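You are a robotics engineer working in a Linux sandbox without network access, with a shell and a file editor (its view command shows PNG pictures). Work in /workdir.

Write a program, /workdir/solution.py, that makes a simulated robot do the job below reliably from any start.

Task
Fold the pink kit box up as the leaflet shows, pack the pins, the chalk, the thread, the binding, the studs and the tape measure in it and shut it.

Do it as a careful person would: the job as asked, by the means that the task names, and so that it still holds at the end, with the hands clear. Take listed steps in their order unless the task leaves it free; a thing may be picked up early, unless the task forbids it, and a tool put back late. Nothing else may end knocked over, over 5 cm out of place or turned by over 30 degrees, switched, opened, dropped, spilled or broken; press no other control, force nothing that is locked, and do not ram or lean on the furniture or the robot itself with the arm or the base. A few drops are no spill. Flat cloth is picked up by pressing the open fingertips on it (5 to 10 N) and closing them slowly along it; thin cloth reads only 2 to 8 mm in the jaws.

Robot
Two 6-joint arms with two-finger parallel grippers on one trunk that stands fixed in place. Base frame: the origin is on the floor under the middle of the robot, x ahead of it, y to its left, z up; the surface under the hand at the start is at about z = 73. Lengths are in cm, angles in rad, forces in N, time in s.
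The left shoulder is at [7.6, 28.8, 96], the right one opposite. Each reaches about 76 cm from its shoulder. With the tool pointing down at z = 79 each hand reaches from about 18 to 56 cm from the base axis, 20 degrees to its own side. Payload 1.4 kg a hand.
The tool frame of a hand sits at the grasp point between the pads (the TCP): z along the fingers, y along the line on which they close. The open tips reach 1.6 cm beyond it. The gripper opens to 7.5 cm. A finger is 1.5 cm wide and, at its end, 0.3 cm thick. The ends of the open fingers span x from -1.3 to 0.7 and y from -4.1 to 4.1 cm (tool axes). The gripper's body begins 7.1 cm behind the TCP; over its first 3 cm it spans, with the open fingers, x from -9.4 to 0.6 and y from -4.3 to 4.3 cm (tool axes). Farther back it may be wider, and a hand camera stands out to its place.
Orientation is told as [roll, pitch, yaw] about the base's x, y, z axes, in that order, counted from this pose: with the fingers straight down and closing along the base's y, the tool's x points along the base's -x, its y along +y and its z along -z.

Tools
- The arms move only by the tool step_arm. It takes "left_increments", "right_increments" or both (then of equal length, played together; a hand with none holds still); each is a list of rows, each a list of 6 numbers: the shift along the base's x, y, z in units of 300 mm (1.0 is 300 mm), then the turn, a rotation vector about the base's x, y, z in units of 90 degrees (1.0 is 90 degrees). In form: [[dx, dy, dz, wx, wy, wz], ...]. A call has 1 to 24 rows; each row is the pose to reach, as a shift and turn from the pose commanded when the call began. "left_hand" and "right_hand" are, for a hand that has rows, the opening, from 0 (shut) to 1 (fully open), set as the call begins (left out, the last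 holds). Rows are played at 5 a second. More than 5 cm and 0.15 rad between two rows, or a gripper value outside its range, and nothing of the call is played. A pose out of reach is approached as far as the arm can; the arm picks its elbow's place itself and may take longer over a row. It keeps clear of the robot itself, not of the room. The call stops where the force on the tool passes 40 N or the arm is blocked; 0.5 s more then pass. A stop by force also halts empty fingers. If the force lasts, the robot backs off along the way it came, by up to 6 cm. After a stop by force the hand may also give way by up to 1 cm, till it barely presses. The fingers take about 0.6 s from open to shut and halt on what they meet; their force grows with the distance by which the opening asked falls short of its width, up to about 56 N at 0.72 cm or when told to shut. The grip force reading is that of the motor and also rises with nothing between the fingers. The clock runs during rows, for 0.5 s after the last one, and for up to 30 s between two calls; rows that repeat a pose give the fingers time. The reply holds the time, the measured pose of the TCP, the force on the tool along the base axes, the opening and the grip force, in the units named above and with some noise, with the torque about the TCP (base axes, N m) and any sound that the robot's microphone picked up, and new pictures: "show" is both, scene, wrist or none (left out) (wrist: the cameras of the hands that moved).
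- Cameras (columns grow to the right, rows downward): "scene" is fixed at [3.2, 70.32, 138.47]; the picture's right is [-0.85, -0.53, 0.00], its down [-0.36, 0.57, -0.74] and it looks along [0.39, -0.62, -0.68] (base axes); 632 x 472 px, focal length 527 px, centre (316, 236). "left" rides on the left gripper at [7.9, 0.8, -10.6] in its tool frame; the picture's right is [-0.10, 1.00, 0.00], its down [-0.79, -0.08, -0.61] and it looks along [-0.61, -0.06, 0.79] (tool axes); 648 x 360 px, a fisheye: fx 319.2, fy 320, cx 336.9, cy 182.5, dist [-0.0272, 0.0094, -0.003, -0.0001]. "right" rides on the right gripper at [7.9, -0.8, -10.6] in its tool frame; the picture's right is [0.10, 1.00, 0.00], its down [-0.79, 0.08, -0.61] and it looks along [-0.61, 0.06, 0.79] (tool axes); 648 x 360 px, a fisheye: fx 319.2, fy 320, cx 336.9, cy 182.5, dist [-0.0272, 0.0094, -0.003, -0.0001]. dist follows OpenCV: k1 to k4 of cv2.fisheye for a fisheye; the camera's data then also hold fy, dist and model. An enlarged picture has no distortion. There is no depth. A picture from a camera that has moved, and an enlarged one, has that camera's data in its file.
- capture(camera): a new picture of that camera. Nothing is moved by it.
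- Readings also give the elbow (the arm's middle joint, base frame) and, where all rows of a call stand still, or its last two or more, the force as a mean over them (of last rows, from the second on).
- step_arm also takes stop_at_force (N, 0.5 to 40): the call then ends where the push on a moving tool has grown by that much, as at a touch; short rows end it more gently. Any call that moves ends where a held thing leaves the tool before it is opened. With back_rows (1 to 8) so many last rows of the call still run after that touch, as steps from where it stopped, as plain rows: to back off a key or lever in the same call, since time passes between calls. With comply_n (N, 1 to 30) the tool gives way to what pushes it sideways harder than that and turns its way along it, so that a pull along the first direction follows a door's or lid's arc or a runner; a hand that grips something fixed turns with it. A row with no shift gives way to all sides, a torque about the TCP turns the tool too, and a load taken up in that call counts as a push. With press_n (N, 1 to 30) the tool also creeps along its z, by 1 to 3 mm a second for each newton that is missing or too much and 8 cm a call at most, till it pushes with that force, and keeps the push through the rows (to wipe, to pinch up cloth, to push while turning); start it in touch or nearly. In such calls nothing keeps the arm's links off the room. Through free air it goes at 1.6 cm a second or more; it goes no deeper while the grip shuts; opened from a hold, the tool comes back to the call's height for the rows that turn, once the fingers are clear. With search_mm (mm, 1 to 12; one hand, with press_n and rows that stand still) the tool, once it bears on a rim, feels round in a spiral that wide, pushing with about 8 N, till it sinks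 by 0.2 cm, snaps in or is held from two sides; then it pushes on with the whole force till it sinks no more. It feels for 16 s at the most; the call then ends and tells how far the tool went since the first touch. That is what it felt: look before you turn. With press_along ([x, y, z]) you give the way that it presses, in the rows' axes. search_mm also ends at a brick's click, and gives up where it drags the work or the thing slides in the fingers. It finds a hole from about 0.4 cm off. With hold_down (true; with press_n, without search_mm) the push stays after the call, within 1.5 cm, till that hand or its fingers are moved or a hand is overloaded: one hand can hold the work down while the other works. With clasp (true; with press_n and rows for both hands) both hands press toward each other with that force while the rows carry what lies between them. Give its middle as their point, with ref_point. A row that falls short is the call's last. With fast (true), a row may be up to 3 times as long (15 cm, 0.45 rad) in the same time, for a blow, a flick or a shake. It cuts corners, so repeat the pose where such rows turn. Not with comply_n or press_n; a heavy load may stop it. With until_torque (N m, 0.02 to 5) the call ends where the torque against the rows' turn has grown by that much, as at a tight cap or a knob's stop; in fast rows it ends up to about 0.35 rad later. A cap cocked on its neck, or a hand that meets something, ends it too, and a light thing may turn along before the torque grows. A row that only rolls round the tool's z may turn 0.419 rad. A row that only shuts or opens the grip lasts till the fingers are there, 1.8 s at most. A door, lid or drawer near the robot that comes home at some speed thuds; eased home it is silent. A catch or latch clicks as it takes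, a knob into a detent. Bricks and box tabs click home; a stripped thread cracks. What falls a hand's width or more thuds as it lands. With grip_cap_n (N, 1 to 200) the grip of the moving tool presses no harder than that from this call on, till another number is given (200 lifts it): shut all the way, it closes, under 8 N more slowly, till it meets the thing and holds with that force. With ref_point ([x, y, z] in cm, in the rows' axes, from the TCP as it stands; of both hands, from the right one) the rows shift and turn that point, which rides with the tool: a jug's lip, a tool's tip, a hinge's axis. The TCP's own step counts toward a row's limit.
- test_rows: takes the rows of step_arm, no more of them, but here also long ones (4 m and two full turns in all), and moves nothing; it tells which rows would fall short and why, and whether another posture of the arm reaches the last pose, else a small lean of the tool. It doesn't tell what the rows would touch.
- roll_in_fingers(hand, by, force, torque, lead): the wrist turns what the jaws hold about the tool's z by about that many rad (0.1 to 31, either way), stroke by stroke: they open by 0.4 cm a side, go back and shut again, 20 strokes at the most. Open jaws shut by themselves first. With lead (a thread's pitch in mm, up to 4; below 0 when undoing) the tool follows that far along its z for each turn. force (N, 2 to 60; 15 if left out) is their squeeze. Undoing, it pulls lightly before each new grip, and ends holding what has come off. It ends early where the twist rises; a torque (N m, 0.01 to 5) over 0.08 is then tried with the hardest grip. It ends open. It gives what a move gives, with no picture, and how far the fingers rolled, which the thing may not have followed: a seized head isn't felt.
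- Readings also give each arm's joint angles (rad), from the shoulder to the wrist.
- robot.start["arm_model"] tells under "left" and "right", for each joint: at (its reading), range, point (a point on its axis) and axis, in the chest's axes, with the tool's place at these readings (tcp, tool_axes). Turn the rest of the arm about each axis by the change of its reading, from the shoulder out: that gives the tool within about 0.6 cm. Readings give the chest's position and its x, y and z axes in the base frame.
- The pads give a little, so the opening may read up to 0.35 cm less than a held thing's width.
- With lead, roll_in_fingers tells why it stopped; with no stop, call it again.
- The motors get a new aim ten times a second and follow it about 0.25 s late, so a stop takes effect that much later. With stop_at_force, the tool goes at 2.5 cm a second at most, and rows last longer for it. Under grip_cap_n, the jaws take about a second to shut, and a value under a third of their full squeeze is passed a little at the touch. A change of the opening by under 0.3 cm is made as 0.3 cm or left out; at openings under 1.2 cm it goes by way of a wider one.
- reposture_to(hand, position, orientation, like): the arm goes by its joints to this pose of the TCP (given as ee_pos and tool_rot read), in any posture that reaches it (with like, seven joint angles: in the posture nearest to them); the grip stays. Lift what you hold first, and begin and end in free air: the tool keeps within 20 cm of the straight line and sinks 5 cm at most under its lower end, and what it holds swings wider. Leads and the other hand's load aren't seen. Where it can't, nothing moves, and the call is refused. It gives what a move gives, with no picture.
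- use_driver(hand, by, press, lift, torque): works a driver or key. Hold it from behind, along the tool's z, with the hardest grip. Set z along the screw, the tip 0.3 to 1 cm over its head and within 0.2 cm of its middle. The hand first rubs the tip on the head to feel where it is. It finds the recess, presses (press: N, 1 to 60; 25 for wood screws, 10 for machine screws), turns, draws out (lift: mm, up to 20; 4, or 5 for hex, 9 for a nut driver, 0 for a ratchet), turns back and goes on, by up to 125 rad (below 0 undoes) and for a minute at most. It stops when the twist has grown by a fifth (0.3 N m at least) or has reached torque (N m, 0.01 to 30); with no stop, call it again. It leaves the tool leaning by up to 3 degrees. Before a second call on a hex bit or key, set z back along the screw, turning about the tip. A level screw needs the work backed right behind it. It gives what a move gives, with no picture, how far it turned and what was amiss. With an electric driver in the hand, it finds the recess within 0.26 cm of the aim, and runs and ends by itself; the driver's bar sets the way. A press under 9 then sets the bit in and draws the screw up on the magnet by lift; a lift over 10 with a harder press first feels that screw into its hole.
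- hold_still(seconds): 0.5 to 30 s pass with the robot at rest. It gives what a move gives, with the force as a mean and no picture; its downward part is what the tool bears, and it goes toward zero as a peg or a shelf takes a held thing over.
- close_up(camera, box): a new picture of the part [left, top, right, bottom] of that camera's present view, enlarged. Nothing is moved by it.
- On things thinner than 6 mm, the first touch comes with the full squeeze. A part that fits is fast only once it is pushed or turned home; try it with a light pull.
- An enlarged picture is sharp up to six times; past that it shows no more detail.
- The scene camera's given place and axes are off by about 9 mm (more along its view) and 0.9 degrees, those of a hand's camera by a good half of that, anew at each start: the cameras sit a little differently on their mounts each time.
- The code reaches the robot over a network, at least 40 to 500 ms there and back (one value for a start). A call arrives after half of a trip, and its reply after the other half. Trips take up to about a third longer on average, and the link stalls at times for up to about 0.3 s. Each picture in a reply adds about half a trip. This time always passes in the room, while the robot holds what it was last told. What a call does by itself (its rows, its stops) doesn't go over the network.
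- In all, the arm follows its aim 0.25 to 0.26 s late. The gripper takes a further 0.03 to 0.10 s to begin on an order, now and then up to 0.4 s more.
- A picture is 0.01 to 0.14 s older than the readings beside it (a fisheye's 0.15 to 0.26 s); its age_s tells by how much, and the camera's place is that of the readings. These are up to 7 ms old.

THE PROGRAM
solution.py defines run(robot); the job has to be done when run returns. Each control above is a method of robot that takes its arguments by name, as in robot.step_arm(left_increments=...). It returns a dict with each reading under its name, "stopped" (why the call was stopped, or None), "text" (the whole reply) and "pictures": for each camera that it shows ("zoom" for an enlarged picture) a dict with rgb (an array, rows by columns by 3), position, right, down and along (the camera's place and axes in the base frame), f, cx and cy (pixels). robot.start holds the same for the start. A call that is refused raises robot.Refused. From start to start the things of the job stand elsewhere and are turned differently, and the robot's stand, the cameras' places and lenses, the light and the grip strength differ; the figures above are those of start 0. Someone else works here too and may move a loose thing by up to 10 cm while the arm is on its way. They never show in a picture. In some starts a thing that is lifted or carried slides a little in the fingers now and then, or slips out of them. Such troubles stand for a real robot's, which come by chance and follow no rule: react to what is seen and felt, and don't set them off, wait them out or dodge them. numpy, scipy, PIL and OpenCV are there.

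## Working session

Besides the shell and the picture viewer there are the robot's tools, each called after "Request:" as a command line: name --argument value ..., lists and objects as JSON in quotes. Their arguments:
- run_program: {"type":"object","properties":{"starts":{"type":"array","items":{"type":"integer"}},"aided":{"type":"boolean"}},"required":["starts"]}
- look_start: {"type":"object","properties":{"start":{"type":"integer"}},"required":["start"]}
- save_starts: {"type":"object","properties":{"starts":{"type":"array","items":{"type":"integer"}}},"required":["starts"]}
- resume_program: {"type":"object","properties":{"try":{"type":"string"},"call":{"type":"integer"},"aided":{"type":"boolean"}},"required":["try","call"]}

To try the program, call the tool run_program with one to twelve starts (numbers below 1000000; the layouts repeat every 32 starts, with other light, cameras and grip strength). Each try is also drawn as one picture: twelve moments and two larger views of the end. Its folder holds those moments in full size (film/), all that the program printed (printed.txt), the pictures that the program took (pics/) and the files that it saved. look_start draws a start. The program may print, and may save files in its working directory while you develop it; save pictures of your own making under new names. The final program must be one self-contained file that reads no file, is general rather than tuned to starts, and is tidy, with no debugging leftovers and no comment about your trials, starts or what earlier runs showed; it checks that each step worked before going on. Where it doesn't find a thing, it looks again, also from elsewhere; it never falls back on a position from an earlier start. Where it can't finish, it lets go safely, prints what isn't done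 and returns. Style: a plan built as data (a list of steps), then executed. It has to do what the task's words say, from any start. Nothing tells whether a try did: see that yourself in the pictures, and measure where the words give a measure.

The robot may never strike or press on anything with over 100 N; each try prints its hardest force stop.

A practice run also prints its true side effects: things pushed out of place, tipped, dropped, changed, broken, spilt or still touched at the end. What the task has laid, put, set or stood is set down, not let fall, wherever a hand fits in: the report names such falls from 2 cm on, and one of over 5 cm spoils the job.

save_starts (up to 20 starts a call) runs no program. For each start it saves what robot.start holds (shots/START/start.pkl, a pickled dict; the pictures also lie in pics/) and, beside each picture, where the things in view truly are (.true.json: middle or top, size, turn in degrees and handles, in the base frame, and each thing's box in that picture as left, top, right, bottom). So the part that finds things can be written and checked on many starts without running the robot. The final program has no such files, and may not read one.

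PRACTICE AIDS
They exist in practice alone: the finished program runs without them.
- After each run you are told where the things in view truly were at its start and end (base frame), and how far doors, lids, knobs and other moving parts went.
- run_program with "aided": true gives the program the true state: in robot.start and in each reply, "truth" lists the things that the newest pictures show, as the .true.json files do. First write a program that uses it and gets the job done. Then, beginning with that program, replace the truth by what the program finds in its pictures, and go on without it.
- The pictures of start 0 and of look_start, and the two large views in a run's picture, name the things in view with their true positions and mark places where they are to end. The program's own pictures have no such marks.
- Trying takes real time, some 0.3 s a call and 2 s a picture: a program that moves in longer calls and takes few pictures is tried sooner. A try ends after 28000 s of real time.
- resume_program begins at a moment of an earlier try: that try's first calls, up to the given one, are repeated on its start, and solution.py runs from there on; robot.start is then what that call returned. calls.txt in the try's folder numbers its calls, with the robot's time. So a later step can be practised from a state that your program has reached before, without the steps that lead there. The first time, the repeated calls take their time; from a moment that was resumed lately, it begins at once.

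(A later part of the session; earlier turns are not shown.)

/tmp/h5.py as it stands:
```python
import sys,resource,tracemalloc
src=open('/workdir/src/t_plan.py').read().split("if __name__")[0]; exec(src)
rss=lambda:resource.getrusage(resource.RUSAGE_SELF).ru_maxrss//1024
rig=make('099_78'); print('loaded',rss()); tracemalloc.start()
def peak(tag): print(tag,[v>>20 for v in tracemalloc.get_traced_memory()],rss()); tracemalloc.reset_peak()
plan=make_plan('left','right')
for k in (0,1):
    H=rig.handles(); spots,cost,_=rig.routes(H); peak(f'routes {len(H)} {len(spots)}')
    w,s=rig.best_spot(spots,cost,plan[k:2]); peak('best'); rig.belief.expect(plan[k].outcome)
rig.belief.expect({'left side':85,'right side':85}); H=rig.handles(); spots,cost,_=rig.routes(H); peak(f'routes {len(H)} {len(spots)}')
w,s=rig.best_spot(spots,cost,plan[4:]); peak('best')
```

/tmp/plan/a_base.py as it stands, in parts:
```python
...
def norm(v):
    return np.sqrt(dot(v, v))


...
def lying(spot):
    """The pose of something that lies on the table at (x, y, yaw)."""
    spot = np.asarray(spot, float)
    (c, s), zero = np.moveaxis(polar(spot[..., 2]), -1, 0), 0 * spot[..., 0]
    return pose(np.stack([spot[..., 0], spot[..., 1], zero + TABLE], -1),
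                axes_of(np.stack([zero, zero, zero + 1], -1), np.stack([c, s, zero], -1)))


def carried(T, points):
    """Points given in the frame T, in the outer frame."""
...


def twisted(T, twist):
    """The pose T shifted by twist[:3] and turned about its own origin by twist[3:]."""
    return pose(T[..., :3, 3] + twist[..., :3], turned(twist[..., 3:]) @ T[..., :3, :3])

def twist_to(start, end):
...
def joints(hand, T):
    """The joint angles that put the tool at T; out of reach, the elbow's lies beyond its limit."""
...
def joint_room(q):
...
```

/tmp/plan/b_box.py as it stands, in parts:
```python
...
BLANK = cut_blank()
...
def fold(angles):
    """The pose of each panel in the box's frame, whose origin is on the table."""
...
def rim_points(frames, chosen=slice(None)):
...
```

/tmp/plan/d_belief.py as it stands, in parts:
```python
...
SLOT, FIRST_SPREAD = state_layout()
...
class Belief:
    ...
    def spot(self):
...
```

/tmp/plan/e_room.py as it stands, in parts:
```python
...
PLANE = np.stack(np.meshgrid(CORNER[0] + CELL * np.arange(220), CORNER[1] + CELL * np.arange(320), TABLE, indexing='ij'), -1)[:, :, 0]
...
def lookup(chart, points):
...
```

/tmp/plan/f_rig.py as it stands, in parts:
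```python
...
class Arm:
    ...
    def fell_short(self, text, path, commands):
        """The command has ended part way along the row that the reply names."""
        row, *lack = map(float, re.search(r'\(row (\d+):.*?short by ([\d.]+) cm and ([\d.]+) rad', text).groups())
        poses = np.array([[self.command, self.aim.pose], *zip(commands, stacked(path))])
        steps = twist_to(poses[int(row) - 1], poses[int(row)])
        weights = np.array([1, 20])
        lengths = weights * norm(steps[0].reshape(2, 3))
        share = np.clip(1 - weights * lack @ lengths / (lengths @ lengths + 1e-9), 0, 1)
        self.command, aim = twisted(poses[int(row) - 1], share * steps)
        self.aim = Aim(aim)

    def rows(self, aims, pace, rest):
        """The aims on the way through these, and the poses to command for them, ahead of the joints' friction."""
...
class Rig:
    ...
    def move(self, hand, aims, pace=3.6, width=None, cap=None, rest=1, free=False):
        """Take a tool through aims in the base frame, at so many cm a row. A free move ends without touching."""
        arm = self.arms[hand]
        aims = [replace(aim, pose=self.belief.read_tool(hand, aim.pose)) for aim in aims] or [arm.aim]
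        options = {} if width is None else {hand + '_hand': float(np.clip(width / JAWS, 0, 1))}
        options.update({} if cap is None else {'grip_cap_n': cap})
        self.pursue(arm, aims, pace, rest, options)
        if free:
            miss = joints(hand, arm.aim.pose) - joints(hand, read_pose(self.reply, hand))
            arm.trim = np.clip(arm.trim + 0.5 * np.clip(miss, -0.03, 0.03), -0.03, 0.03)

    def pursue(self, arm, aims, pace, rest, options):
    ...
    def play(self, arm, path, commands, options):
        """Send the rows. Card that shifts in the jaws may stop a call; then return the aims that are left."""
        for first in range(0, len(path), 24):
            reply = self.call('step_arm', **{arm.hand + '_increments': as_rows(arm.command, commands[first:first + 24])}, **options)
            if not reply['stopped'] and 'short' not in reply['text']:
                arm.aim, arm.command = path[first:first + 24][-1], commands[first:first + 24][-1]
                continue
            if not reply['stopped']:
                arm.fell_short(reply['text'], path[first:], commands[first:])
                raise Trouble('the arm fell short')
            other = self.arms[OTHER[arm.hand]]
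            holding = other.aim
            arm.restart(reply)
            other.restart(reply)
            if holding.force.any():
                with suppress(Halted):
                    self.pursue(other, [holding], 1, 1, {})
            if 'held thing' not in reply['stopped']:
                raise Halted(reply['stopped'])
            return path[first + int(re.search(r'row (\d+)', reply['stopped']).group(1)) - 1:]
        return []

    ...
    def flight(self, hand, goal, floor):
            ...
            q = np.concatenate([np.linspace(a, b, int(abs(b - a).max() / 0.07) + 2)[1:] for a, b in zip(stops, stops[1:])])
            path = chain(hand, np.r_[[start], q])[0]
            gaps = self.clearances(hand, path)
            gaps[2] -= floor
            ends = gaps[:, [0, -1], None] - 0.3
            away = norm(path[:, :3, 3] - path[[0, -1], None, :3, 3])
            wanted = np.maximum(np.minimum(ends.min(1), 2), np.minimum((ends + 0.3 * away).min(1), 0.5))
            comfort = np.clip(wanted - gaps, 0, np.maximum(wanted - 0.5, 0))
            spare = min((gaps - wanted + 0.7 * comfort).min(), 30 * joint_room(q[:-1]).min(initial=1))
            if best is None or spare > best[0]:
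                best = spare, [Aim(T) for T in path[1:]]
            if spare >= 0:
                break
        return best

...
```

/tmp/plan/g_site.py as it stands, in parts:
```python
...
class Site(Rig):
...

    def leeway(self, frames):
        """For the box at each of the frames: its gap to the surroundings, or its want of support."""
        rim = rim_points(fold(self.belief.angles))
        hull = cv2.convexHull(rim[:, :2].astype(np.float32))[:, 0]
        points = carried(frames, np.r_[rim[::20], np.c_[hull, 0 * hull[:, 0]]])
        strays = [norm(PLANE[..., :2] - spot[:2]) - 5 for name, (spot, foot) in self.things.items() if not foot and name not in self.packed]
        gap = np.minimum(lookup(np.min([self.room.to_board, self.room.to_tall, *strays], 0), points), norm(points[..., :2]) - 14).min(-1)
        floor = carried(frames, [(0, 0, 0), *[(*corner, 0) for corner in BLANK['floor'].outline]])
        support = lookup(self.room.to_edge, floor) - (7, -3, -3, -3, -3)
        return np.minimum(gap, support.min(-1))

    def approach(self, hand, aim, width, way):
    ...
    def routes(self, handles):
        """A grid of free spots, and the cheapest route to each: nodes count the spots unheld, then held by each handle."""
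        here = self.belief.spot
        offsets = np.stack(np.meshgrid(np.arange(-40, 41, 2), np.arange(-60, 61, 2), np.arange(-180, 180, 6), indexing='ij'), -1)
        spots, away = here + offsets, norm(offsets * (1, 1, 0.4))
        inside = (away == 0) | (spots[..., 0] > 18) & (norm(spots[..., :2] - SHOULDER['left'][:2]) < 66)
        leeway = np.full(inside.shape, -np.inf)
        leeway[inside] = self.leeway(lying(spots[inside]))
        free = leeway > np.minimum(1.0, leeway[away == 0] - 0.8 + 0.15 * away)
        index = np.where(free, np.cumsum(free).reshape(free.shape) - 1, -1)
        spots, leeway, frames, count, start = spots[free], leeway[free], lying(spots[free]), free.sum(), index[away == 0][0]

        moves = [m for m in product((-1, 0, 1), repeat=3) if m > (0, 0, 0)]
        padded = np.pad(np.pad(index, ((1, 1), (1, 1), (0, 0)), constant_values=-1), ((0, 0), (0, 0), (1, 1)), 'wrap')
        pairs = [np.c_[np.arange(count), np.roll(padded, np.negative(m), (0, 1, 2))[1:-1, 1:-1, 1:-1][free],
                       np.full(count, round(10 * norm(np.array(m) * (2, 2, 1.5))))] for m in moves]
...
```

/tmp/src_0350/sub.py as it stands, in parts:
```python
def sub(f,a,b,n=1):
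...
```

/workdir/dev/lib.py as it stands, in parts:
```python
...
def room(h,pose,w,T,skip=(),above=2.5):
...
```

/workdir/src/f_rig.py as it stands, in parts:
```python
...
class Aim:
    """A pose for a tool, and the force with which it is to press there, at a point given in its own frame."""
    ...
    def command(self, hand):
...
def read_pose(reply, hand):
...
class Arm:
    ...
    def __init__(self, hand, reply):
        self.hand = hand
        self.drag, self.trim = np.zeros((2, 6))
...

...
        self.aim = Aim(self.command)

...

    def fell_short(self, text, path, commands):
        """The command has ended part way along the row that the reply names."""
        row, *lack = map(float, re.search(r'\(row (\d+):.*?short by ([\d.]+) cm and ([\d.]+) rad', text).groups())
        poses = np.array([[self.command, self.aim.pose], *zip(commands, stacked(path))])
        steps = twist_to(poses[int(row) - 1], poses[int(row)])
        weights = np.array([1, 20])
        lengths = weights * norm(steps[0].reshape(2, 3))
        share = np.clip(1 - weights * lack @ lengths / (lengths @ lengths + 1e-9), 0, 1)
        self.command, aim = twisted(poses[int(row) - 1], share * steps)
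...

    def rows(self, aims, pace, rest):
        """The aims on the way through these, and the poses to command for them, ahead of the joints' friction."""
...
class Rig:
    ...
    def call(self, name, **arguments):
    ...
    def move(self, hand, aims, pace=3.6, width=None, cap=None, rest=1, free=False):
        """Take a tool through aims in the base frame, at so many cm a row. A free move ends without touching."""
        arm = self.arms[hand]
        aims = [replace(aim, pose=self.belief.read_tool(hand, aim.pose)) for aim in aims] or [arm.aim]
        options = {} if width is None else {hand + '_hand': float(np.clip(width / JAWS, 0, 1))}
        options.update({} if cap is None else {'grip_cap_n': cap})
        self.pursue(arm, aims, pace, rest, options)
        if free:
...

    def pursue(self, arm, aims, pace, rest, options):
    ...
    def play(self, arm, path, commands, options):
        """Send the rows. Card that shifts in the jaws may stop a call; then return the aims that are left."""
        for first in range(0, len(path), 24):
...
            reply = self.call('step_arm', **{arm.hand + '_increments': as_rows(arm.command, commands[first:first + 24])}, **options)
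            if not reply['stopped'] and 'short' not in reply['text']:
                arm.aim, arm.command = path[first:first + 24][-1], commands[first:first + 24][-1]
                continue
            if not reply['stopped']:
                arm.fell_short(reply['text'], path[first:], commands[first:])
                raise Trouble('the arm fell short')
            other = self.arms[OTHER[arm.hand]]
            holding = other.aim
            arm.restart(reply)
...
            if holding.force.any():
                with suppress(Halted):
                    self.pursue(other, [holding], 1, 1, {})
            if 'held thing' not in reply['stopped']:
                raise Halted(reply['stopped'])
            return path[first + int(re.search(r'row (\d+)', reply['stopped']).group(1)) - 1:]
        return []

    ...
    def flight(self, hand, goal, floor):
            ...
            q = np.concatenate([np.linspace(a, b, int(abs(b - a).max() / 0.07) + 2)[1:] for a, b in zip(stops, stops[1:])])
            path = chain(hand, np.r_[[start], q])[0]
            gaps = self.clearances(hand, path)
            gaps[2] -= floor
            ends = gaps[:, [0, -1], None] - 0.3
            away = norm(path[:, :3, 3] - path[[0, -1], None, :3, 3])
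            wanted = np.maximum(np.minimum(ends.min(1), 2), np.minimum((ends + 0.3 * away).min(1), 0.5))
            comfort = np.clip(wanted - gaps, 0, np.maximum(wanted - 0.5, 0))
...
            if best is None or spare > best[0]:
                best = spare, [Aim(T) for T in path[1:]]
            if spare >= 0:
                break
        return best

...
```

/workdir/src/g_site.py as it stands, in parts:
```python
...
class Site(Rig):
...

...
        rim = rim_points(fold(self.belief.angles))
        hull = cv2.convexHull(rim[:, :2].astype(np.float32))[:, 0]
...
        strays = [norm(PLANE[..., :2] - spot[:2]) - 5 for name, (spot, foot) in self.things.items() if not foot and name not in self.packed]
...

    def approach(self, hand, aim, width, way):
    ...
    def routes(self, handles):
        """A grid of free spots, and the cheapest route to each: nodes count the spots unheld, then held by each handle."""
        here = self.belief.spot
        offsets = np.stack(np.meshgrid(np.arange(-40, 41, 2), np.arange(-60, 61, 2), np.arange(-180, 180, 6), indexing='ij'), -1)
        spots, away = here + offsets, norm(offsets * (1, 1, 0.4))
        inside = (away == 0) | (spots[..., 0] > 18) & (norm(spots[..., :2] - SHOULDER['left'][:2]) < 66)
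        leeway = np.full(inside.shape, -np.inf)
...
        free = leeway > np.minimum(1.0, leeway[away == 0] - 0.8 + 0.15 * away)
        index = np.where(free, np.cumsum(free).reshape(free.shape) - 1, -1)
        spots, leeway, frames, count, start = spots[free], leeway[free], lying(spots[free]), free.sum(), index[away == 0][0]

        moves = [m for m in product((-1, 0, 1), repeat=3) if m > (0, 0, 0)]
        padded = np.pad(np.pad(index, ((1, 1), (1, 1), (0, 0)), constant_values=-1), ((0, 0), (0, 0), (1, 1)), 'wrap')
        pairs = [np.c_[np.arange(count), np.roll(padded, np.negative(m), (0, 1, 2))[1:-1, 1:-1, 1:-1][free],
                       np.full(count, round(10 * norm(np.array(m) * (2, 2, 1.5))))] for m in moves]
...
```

```bash
cd /workdir && python3 - <<'E'
import sys; sys.path.insert(0,'/workdir/src')
from sub import sub
sub('f_rig.py','''        self.drag, self.trim = np.zeros((2, 6))
        self.restart(reply)

    def restart(self, reply):
        self.command = read_pose(reply, self.hand)
        self.aim = Aim(self.command)
''','''        self.drag, self.trim = np.zeros((2, 6))
        self.restart(reply, doubt=0)

    def restart(self, reply, doubt=1):
        """Take the pose read for the command. After a stop that is in doubt, for the arm has eased since."""
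        self.command, self.doubt = read_pose(reply, self.hand), doubt
        self.aim = Aim(self.command)

    def learn(self, reached):
        """Put the miss at the end of a move through free air down to the command, as far as that is in doubt, else to the joints."""
        self.command = twisted(self.command, self.doubt * twist_to(self.aim.pose, reached))
        miss = np.clip(joints(self.hand, self.aim.pose) - joints(self.hand, reached), -0.03, 0.03)
        self.trim = np.clip(self.trim + 0.5 * (1 - self.doubt) * miss, -0.03, 0.03)
        self.doubt *= 0.6
''')
sub('f_rig.py','''        self.aim = Aim(aim)

    def rows''','''        self.aim, self.doubt = Aim(aim), 1

    def rows''')
sub('f_rig.py','''            miss = joints(hand, arm.aim.pose) - joints(hand, read_pose(self.reply, hand))
            arm.trim = np.clip(arm.trim + 0.5 * np.clip(miss, -0.03, 0.03), -0.03, 0.03)
''','''            arm.learn(read_pose(self.reply, hand))
''')
sub('f_rig.py','''        for first in range(0, len(path), 24):
            reply = self.call(''','''        for first in range(0, len(path), 24):
            before = self.reply
            reply = self.call(''')
sub('f_rig.py','''            other.restart(reply)
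''','''            other.restart(before)
''')
sub('f_rig.py','''30 * joint_room(q[:-1]).min(initial=1))''','''30 * joint_room(q[:-1] - self.belief.x[SLOT[hand][:6]]).min(initial=1))''')
sub('g_site.py','''        leeway[inside] = self.leeway(lying(spots[inside]))''','''        leeway[inside] = self.leeway(spots[inside])''')
sub('g_site.py','''    def leeway(self, frames):
        """For the box at each of the frames: its gap to the surroundings, or its want of support."""
        rim = rim_points(fold(self.belief.angles))
        hull = cv2.convexHull(rim[:, :2].astype(np.float32))[:, 0]
        points = carried(frames, np.r_[rim[::20], np.c_[hull, 0 * hull[:, 0]]])
        strays = [norm(PLANE[..., :2] - spot[:2]) - 5 for name, (spot, foot) in self.things.items() if not foot and name not in self.packed]
        gap = np.minimum(lookup(np.min([self.room.to_board, self.room.to_tall, *strays], 0), points), norm(points[..., :2]) - 14).min(-1)
        floor = carried(frames, [(0, 0, 0), *[(*corner, 0) for corner in BLANK['floor'].outline]])
        support = lookup(self.room.to_edge, floor) - (7, -3, -3, -3, -3)
        return np.minimum(gap, support.min(-1))
''','''    def leeway(self, spots):
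        """For the box at each of the spots: its gap to the surroundings, or its want of support."""
        rim = rim_points(fold(self.belief.angles))
        hull = cv2.convexHull(rim[:, :2].astype(np.float32))[:, 0]
        outline = np.r_[rim[::20], np.c_[hull, 0 * hull[:, 0]]]
        floor = np.c_[np.r_[[(0, 0)], BLANK['floor'].outline], np.zeros(5)]
        strays = [norm(PLANE[..., :2] - spot[:2]) - 5 for name, (spot, foot) in self.things.items() if not foot and name not in self.packed]
        clear = np.min([self.room.to_board, self.room.to_tall, norm(PLANE[..., :2]) - 14, *strays], 0)
        return np.concatenate([np.minimum(lookup(clear, carried(frames, outline)).min(-1),
                                          (lookup(self.room.to_edge, carried(frames, floor)) - (7, -3, -3, -3, -3)).min(-1))
                               for frames in map(lying, np.array_split(spots, 40))])
''')
E
python3 /tmp/h5.py; grep -n "def read_tool" -B12 -A10 src/d_belief.py
```

```text
loaded 192
routes 8 11886 [0, 46] 214
best [0, 3] 215
routes 22 11968 [1, 154] 322
best [1, 17] 322
routes 24 12988 [1, 222] 387
best [1, 124] 387
85-
86-    def arm_moved(self, hand, travel):
87-        """The play in the joints changes as they travel."""
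88-        slots, kept = SLOT[hand][-6:], np.exp(-travel / 0.6)
89-        self.x[slots] *= kept
90-        self.P[slots] *= kept
91-        self.P[:, slots] *= kept
92-        self.P[slots, slots] += (1 - kept ** 2) * FIRST_SPREAD[slots] ** 2
93-
94-    def true_tool(self, hand, read):
95-        return twisted(read, arm_errors(hand, read, read[:3, 3]) @ self.x[SLOT[hand]])
96-
97:    def read_tool(self, hand, true):
98-        """What the arm reads when its tool truly is at this pose."""
99-        read = true
100-        for _ in range(2):
101-            read = twisted(true, -arm_errors(hand, read, read[:3, 3]) @ self.x[SLOT[hand]])
102-        return read
103-
104-    def camera_errors(self, view, tool):
105-        """The twist of a camera about its own place, as a linear map of the state."""
106-        errors = np.zeros((6, len(self.x)))
107-        if view.camera == 'scene':
```

```bash
cd /workdir; ls; wc -l src/[a-k]_*.py; cat src/build.sh; cat src/dev.sh
```

```text
bak
det
dev
geo.py
lk
ortho.py
pics
pt
pv
pz
runs
shots
solution.py
src
start0
   248 src/a_base.py
   135 src/b_box.py
   124 src/c_eye.py
   257 src/d_belief.py
   164 src/e_room.py
   286 src/f_rig.py
   386 src/g_site.py
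   298 src/h_steps.py
   180 src/i_pack.py
   187 src/j_lid.py
   214 src/k_plan.py
  2479 total
#!/bin/bash
# build.sh [overlay.py ...] : concatenate the sources (and development overlays) into solution.py
cd /workdir/src; cat [a-k]_*.py "$@" > ../solution.py; python3 -m py_compile ../solution.py && wc -l ../solution.py; rm -rf ../__pycache__
#!/bin/bash
# dev.sh "python lines" [RUN STATEPREFIX] : build with the overlay; with RUN, resume from a saved state (prints the call number)
cd /workdir/src; echo "$1" > /tmp/cfg.py
if [ -n "$2" ]; then python3 - "$2" "$3" >> /tmp/cfg.py <<'PY'
import sys,glob,pickle,base64,zlib,re,numpy as np
d=glob.glob('/workdir/runs/'+sys.argv[1].replace('_','_start')+('' if '_' in sys.argv[1] else '*'))[0]; f=sorted(glob.glob(d+'/state_'+sys.argv[2]+'*'))[0]; s=pickle.load(open(f,'rb'))
s['room']={k:v.astype('f4') for k,v in s['room'].items()}
L=[l.split() for l in open(d+'/calls.txt') if 'hold_still' in l]; l=min(L,key=lambda l:abs(float(l[1])-s['time']))
print(d.split('/')[-1],f.split('/')[-1],'call',l,file=sys.stderr)
print("DEV['resume']=pickle.loads(zlib.decompress(base64.b64decode(%r)))"%base64.b64encode(zlib.compress(pickle.dumps(s))))
PY
fi
./build.sh z_dev.py /tmp/cfg.py
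```

```bash
cd /workdir; cat src/i_pack.py
```

```text
# ---------------------------------------------------------------- packing

CARRY = 6.2
CANTS = 0, 4, -4, 7, -7, 10, -10, 13, -13


@dataclass(frozen=True)
class Hold:
    """A hand's jaws across a thing's narrow side, or turned from that; pitched about the line they close on, canted across it."""
    hand: str
    pitch: float = 0
    turn: float = 0
    cant: float = 0

    def around(self, spot, foot):
        level = axes_of(-UP, np.array([*polar(spot[2] + self.turn), 0]))
        axes = level @ rot(X, self.cant) @ rot(Y, self.pitch)
        tip = np.array([*spot[:2], foot + 0.6 + 0.006 * abs(self.pitch) + 0.025 * abs(self.cant)])
        return Aim(pose(tip + polar(self.pitch) @ (0.35, 0.8) * level[:, 0] - TIP * axes[:, 2], axes))


@dataclass(frozen=True)
class Handling:
    """What is common to the steps that pick a thing up and set it down."""
    name: str
    tries = 8
    outcome = {}

    def span(self, hold):
        return THINGS[self.name].size[hold.turn % 180 == 0]

    def pick(self, rig, hold):
        spot, foot = rig.things[self.name]
        return hold.around(spot, TABLE + foot)

    def pick_ease(self, rig, hold):
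        """How well the hand reaches the thing, clear of the other things, the surroundings and the box."""
        hand, aim = hold.hand, self.pick(rig, hold)
        poses = stacked([aim, aim.shifted(CARRY * UP)])
        ease = min(10 * joint_room(joints(hand, poses) - rig.belief.x[SLOT[hand][:6]]).min(), trunk_gap(hand, poses).min() - 0.8)
        if ease <= 0:
            return ease
        skin = gripper_skin(6.6)
        points = carried(aim.pose, skin[:, :3])
        lowest = (points[:, 2] - skin[:, 3]).min() - TABLE - rig.things[self.name][1] - 1.9
        tall = (lookup(rig.room.to_tall, balls(hand, aim.pose)) - BALLS[:, 3]).min() + 1
        return min(ease, 3 * lowest, tall, 3 * (card_gap(rig.belief.frames(), points) - skin[:, 3]).min())

    def best_hold(self, rig, hand, pitch, turn_by):
        """The ease of the best hold at this pitch, and that hold."""
        holds = [Hold(hand, pitch, turn, cant) for turn, cant in product(range(0, 360, 30 if THINGS[self.name].round else turn_by), CANTS)]
        return max(((min(self.pick_ease(rig, hold), 1.5) * (1 - abs(hold.cant) / 20), hold) for hold in holds), key=lambda pair: pair[0])

    def hover(self, rig, hold):
        """Bring the open hand over the thing, following it if it has moved, and return the aim to pick it up at."""
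        def go_over():
            rig.park(OTHER[hold.hand])
            rig.fly(hold.hand, self.pick(rig, hold).shifted(CARRY * UP).pose, min(JAWS, self.span(hold) + 2.6), floor=3)

        for _ in range(3):
            go_over()
            old = rig.things[self.name][0]
            in_view = rig.locate(self.name, hold.hand)
            if self.pick_ease(rig, hold) <= 0:
                raise Trouble(f'the {self.name} lay elsewhere')
            if norm((rig.things[self.name][0] - old) * (1, 1, 0.08)) < 2:
                if not in_view:
                    go_over()
                return self.pick(rig, hold)
        raise Trouble(f'the {self.name} does not lie still')

    def bring(self, rig, hold, put):
        """Pick the thing up and carry it to above an aim. Return the opening at which the jaws hold it."""
        hand, pick = hold.hand, self.hover(rig, hold)
        rig.move(hand, [pick.shifted(2.5 * UP)], pace=2, free=True)
        rig.move(hand, [pick], pace=1)
        rig.grip(hand, 0, cap=22, rest=6)
        width = rig.width(hand)
        if abs(width + 0.15 - self.span(hold)) > 0.8:
            rig.grip(hand, min(JAWS, max(width, self.span(hold)) + 2))
            raise Trouble(f'the jaws did not close on the {self.name}')
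        rig.move(hand, [pick.shifted(CARRY * UP)], pace=2)
        self.check_grip(rig, hand, width)
        rig.fly(hand, put.shifted(CARRY * UP).pose, floor=3)
        self.check_grip(rig, hand, width)
        return width

    def set_down(self, rig, hand, put, width):
        rig.move(hand, [put.shifted(2.2 * UP)], pace=1.5, free=True)
        rig.move(hand, [put], pace=0.6)
        self.check_grip(rig, hand, width)
        rig.grip(hand, width + 1)
        rig.move(hand, [put.shifted(CARRY * UP)], pace=2, rest=2)

    def check_grip(self, rig, hand, width):
        if rig.width(hand) < width - 1:
            rig.hunt(self.name)
            raise Trouble(f'the {self.name} slipped out')


@dataclass(frozen=True)
class Pack(Handling):
    """Pick a thing up and set it down at its place in the box."""

    def __str__(self):
        return f'packing the {self.name}'

    def done(self, rig):
        return self.name in rig.packed

    def each_way(self, rig, angles):
        for hand, pitch in product(HANDS[::-1], (0, 10, -12, -24)):
            ease, hold = self.best_hold(rig, hand, pitch, 180)
            for yaw in (90, -90):
                put = Hold(hand, pitch).around((*THINGS[self.name].slot, yaw), CARD + 0.1)
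                if ease > 0.3 and body_gap(put.pose, angles, THINGS[self.name].size[1] + 0.9) > 0.1:
                    yield Way(hold, **{hand: [put.shifted(CARRY * UP), put]}, drawback=min(0.6, abs(pitch) / 100 + 0.3 * (1.5 - ease)))

    def ways(self, rig, angles):
        return list(self.each_way(rig, angles))

    def perform(self, rig, way):
        hand, slot = way.choice.hand, THINGS[self.name].slot
        put = getattr(way, hand)[-1]
        width = self.bring(rig, way.choice, put.within(rig.frame))
        rig.look(hand)
        self.set_down(rig, hand, put.within(rig.frame), width)
        rig.things[self.name] = np.array([*carried(rig.frame, [(*slot, 0)])[0, :2], rig.belief.spot[2] + 90]), CARD
        rig.packed[self.name] = np.array([*slot, 90])
        rig.look(hand)
        rig.locate(self.name, hand, 0.6)


@dataclass(frozen=True)
class Fetch(Handling):
    """Move a thing to a handier place on the table, if no hold that reaches it would fit into the box."""

    def __str__(self):
        return f'fetching the {self.name}'

    def done(self, rig):
        return self.name in rig.packed or any(Pack(self.name).each_way(rig, rig.belief.angles))

    def free_spots(self, rig):
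        """Spots between where the board and the blank lay at first, and so surely on the table, clear of the other things."""
        places = PLANE[::4, ::4].reshape(-1, 3)
        others = [norm(places[:, :2] - spot[:2]) - 8 for name, (spot, _) in rig.things.items() if name != self.name]
        gap = np.min([lookup(rig.room.to_unproven, places) - 6, lookup(rig.room.to_board, places) - 5, *others], 0)
        return np.array([(*place[:2], yaw) for place in places[gap > 0] for yaw in range(-180, 180, 15)])

    def ways(self, rig, angles):
        spots, ways = self.free_spots(rig), []
        away = norm(spots[:, :2] - rig.things[self.name][0][:2])

        def reach(hold):
            put = hold.around((0, 0, 0), 0.1).within(lying(spots))
            return np.minimum(rig.ease(hold.hand, put), rig.ease(hold.hand, put.shifted(CARRY * UP)))

        again = np.max([reach(Hold(hand, 0, turn)) for hand, turn in product(HANDS, (0, 180))], 0)
        for hand in HANDS:
            ease, hold = max((self.best_hold(rig, hand, pitch, 90) for pitch in (0, -12, -24, -32, -38, -42, -45)), key=lambda pair: pair[0])
            open_spots = (np.minimum(again, reach(replace(hold, cant=0))) > 1) & (ease > 0)
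            while open_spots.any():
                k = np.where(open_spots, away, np.inf).argmin()
                put = replace(hold, cant=0).around(spots[k], TABLE + 0.1)
                room = np.r_[np.c_[arm_balls(hand, put.pose), ARM_RADII], [(*spots[k, :2], TABLE, 7)]]
                ways.append(Way((hold, spots[k], put), drawback=(1.5 - ease) / 4 + away[k] / 300, card=fold(angles), room=room))
                open_spots &= norm(spots[:, :2] - spots[k, :2]) > 5
        return ways or [Way(None)]

    def perform(self, rig, way):
        if not way.choice:
            rig.hunt(self.name)
            raise Trouble(f'the {self.name} seemed out of reach')
        hold, spot, put = way.choice
        self.set_down(rig, hold.hand, put, self.bring(rig, hold, put))
        rig.things[self.name] = spot, 0
        rig.locate(self.name, hold.hand)
```

```bash
cd /workdir; cat src/f_rig.py
```

```text
# ---------------------------------------------------------------- moving and looking

@dataclass(frozen=True)
class Aim:
    """A pose for a tool, and the force with which it is to press there, at a point given in its own frame."""
    pose: np.ndarray
    force: np.ndarray = field(default_factory=lambda: 0 * UP)
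    point: np.ndarray = field(default_factory=lambda: TIP * UP)

    def within(self, T):
        return Aim(T @ self.pose, T[..., :3, :3] @ self.force, self.point)

    def shifted(self, by):
        return Aim(pose(self.pose[..., :3, 3] + by, self.pose[..., :3, :3]))

    def backed(self, by):
        return self.shifted(-by * self.pose[..., :3, 2])

    def leaning(self, hand):
        point = dot(self.pose[..., :3, :3], self.point[..., None, :]) + self.pose[..., :3, 3]
        return leaned(hand, joints(hand, self.pose), point, self.force)

    def command(self, hand):
        return self.leaning(hand)[0] if self.force.any() else joints(hand, self.pose)


def stacked(aims):
    return np.array([aim.pose for aim in aims])


def read_pose(reply, hand):
    return pose(reply[hand + '_ee_pos'], Rotation.from_euler('xyz', reply[hand + '_tool_rot']).as_matrix() @ FINGERS_DOWN)


def spaced(*counts):
    """Even shares up to 1, at least as many as each of these counts."""
    count = np.ceil(max(1, *counts))
    return np.arange(1, count + 1) / count


def as_rows(start, poses):
    return (twist_to(start, poses) / ([30] * 3 + [np.pi / 2] * 3)).tolist()


class Arm:
    """What one arm was last told, all in terms of its own readings."""

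    def __init__(self, hand, reply):
        self.hand = hand
        self.drag, self.trim = np.zeros((2, 6))
        self.restart(reply, doubt=0)

    def restart(self, reply, doubt=1):
        """Take the pose read for the command. After a stop that is in doubt, for the arm has eased since."""
        self.command, self.doubt = read_pose(reply, self.hand), doubt
        self.aim = Aim(self.command)

    def learn(self, reached):
        """Put the miss at the end of a move through free air down to the command, as far as that is in doubt, else to the joints."""
        self.command = twisted(self.command, self.doubt * twist_to(self.aim.pose, reached))
        miss = np.clip(joints(self.hand, self.aim.pose) - joints(self.hand, reached), -0.03, 0.03)
        self.trim = np.clip(self.trim + 0.5 * (1 - self.doubt) * miss, -0.03, 0.03)
        self.doubt *= 0.6

    def fell_short(self, text, path, commands):
        """The command has ended part way along the row that the reply names."""
        row, *lack = map(float, re.search(r'\(row (\d+):.*?short by ([\d.]+) cm and ([\d.]+) rad', text).groups())
        poses = np.array([[self.command, self.aim.pose], *zip(commands, stacked(path))])
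        steps = twist_to(poses[int(row) - 1], poses[int(row)])
        weights = np.array([1, 20])
        lengths = weights * norm(steps[0].reshape(2, 3))
        share = np.clip(1 - weights * lack @ lengths / (lengths @ lengths + 1e-9), 0, 1)
        self.command, aim = twisted(poses[int(row) - 1], share * steps)
        self.aim, self.doubt = Aim(aim), 1

    def rows(self, aims, pace, rest):
        """The aims on the way through these, and the poses to command for them, ahead of the joints' friction."""
        path = []
        for start, end in zip([self.aim] + aims, aims):
            step = twist_to(start.pose, end.pose)
            far = np.array([step, twist_to(*(chain(self.hand, aim.command(self.hand))[0] for aim in (start, end)))])
            point = end.point if end.force.any() else start.point
            path += [Aim(twisted(start.pose, t * step), start.force + t * (end.force - start.force), point)
                     for t in spaced(norm(far[:, :3]).max() / pace, norm(far[:, 3:]).max() / 0.115)]
        path += path[-1:] * rest
        aims, commands = [], [self.command]
        for aim, change in zip(path, np.diff([joints(self.hand, aim.pose) for aim in [self.aim] + path], axis=0)):
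            self.drag = np.clip(self.drag + change / 0.003, -1, 1)
            q = within_limits(aim.command(self.hand) + FRICTION * self.drag + self.trim)
            step = twist_to(commands[-1], off_the_trunk(self.hand, chain(self.hand, q)[0]))
            shares = spaced(norm(step[:3]) / 4.8, norm(step[3:]) / 0.145)
            aims += [aim] * len(shares)
            commands += list(twisted(commands[-1], np.outer(shares, step)))
        return aims, np.array(commands[1:])


class Rig:
    """The robot together with what is believed about it and the box."""

    def __init__(self, robot):
        self.robot, self.reply = robot, robot.start
        self.arms = {hand: Arm(hand, robot.start) for hand in HANDS}
        self.belief, self.worked = Belief(), Counter()
        self.room, self.things, self.packed = None, {}, {}
        self.clicks, self.refused = 0, []

    @property
    def frame(self):
        return lying(self.belief.spot)

    def tool(self, hand):
        return self.belief.true_tool(hand, read_pose(self.reply, hand))

    def local(self, hand):
        """A tool's pose in the box's frame."""
        return np.linalg.inv(self.frame) @ self.tool(hand)

    def width(self, hand):
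        return self.reply[hand + '_grip_width']

    def call(self, name, **arguments):
        try:
            reply = getattr(self.robot, name)(**arguments)
        except self.robot.Refused as refusal:
            raise Trouble(f'refused: {refusal}')
        if 'left_ee_pos' in reply:
            for hand in HANDS:
                travel = joints(hand, read_pose(reply, hand)) - joints(hand, read_pose(self.reply, hand))
                self.belief.arm_moved(hand, abs(travel).sum())
            self.reply = reply
        self.clicks += len(re.findall('click', reply['text']))
        if 'other arm' in reply['text']:
            self.refused.append(self.tool('right'))
        return reply

    def wait(self, seconds):
        self.call('hold_still', seconds=seconds)

    def move(self, hand, aims, pace=3.6, width=None, cap=None, rest=1, free=False):
        """Take a tool through aims in the base frame, at so many cm a row. A free move ends without touching."""
        arm = self.arms[hand]
        aims = [replace(aim, pose=self.belief.read_tool(hand, aim.pose)) for aim in aims] or [arm.aim]
        options = {} if width is None else {hand + '_hand': float(np.clip(width / JAWS, 0, 1))}
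        options.update({} if cap is None else {'grip_cap_n': cap})
        self.pursue(arm, aims, pace, rest, options)
        if free:
            arm.learn(read_pose(self.reply, hand))

    def pursue(self, arm, aims, pace, rest, options):
        for _ in range(4):
            aims = aims and self.play(arm, *arm.rows(aims, pace, rest), options)

    def play(self, arm, path, commands, options):
        """Send the rows. Card that shifts in the jaws may stop a call; then return the aims that are left."""
        for first in range(0, len(path), 24):
            before = self.reply
            reply = self.call('step_arm', **{arm.hand + '_increments': as_rows(arm.command, commands[first:first + 24])}, **options)
            if not reply['stopped'] and 'short' not in reply['text']:
                arm.aim, arm.command = path[first:first + 24][-1], commands[first:first + 24][-1]
                continue
            if not reply['stopped']:
                arm.fell_short(reply['text'], path[first:], commands[first:])
                raise Trouble('the arm fell short')
            other = self.arms[OTHER[arm.hand]]
            holding = other.aim
            arm.restart(reply)
            other.restart(before)
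            if holding.force.any():
                with suppress(Halted):
                    self.pursue(other, [holding], 1, 1, {})
            if 'held thing' not in reply['stopped']:
                raise Halted(reply['stopped'])
            return path[first + int(re.search(r'row (\d+)', reply['stopped']).group(1)) - 1:]
        return []

    def follow(self, hand, aims, **options):
        """As move, with aims in the box's frame."""
        self.move(hand, [aim.within(self.frame) for aim in aims], **options)

    def grip(self, hand, width, cap=None, rest=2):
        self.move(hand, [], width=width, cap=cap, rest=rest)

    def room_gap(self, middles, radii):
        return self.room.gap(middles, radii, max((thing.size[2] for name, thing in THINGS.items() if name not in self.packed), default=0))

    def clearances(self, hand, T):
        """For poses of a tool: its gaps to the trunk, the other arm, the table, the box and the surroundings."""
        at = arm_balls(hand, T)
        gaps = [trunk_gap(hand, T) - 0.5, arms_gap(hand, T, self.tool(OTHER[hand])) - 1.5, (at[..., 2] - ARM_RADII).min(-1) - TABLE]
        if self.room:
            gaps += [(card_gap(self.belief.frames(), at) - ARM_RADII).min(-1), self.room_gap(balls(hand, T), BALLS[:, 3])]
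        return np.array(gaps)

    def flight(self, hand, goal, floor):
        """The room to spare and the aims for a way through free air, by higher postures where the direct one is too tight."""
        start, end = joints(hand, self.tool(hand)), joints(hand, goal)

        def raised(q, reach, height):
            ahead = np.array([np.cos(q[0]), -SIGN[hand] * np.sin(q[0]), 0])
            place = SHOULDER[hand] * (1, 1, 0) + reach * ahead + height * UP
            return np.r_[joints(hand, pose(place, axes_of(-UP, -ahead)))[:5], q[5]]

        def lifted(height, back=0):
            return [joints(hand, Aim(T).backed(back).shifted(height * UP).pose) for T in (self.tool(hand), goal)]

        highs = (30, 86), (30, 93), (24, 93), (24, 102), (30, 106)
        detours = [[], lifted(4), lifted(9), lifted(2, 8)] + [[raised((start + end) / 2, *high)] for high in highs]
        detours += [[first, raised(first, *high), raised(last, *high), last] for first, last in (lifted(3), lifted(2, 8)) for high in highs]
        best = None
        for detour in detours:
            stops = [start, *detour, end]
            q = np.concatenate([np.linspace(a, b, int(abs(b - a).max() / 0.07) + 2)[1:] for a, b in zip(stops, stops[1:])])
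            path = chain(hand, np.r_[[start], q])[0]
            gaps = self.clearances(hand, path)
            gaps[2] -= floor
            ends = gaps[:, [0, -1], None] - 0.3
            away = norm(path[:, :3, 3] - path[[0, -1], None, :3, 3])
            wanted = np.maximum(np.minimum(ends.min(1), 2), np.minimum((ends + 0.3 * away).min(1), 0.5))
            comfort = np.clip(wanted - gaps, 0, np.maximum(wanted - 0.5, 0))
            spare = min((gaps - wanted + 0.7 * comfort).min(), 30 * joint_room(q[:-1] - self.belief.x[SLOT[hand][:6]]).min(initial=1))
            if best is None or spare > best[0]:
                best = spare, [Aim(T) for T in path[1:]]
            if spare >= 0:
                break
        return best

    def fly(self, hand, goal, width=None, floor=0):
        spare, path = self.flight(hand, goal, floor)
        if spare < -1.5:
            raise Trouble(f'no free way for the {hand} arm')
        self.move(hand, path, width=width, rest=2, free=True)

    def parked(self, hand):
        return norm(twist_to(self.tool(hand), PARKED[hand])[:3]) < 5

    def park(self, hand):
        """Take an arm out of the way, after the other one if that is idle and hinders it."""
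        if self.parked(hand):
            return
        if not self.parked(OTHER[hand]) and not self.arms[OTHER[hand]].aim.force.any():
            own, other = (self.flight(arm, PARKED[arm], 0)[0] for arm in (hand, OTHER[hand]))
            if own < min(0, other):
                self.fly(OTHER[hand], PARKED[OTHER[hand]])
        self.fly(hand, PARKED[hand])

    def picture(self, camera):
        view = View.of(camera, self.call('capture', camera=camera)['pictures'][camera])
        tool = None if camera == 'scene' else read_pose(self.reply, camera)
        true = self.belief.true_view(view, tool)
        hidden = np.any([true.fingers(self.tool(hand), self.width(hand)) if hand == camera
                         else true.cover(arm_balls(hand, self.tool(hand)), ARM_RADII) for hand in HANDS], 0)
        return Shot(view, tool, hidden, np.where(hidden, np.nan, pinkness(view.rgb)))

    @staticmethod
    def search(priors, shots):
        """The best fit of the box to these pictures, wherever it lies, if it is folded as in one of the priors."""
        guesses = []
        for prior, shot in product(priors, shots):
            near = prior.spot[:2] if prior.spot.any() else np.array([40.0, 0])
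            for spot in likely_spots(prior.true_view(shot.view, shot.tool), shot.pink, prior.angles, near):
                guesses.append(prior.copy())
                guesses[-1].expect_spot(spot)
        return Fit.best(sorted(guesses, key=lambda guess: sum(shot.overlap(guess) for shot in shots) @ (-1, 1))[:8], shots)

    def see(self, shots, doubts=()):
        """Measure the box, also trying out other angles (doubts) for some creases. Return how far it had shifted."""
        before = self.belief.copy()
        before.loosen(0.15, 0.4, 1.5)
        guesses = [before] + [before.supposing(doubt) for doubt in doubts]
        fit = Fit.best(guesses, shots).mended(shots, self.worked)
        if not fit.holds(0.65, 0.85):
            shots = [self.picture('scene')] + [shot for shot in shots if shot.view.camera != 'scene']
            for guess in guesses:
                guess.loosen(0.5, 1.5, 3)
            fit = Fit.best(guesses, shots).mended(shots, self.worked)
        if not fit.holds(0.65, 0.85):
            found = self.search(guesses, shots).mended(shots, self.worked)
            fit = found if found.holds(0.6, 0.88, 100) and found.score > fit.score else fit
        if not fit.holds(0.5, 0.82):
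            raise Trouble('the box is not to be made out')
        self.belief = fit.belief
        return norm(self.belief.spot[:2] - before.spot[:2]) + 0.25 * abs(wrap(self.belief.spot[2] - before.spot[2]))

    def look(self, *cameras, doubts=()):
        return self.see([self.picture(camera) for camera in cameras], doubts)
```

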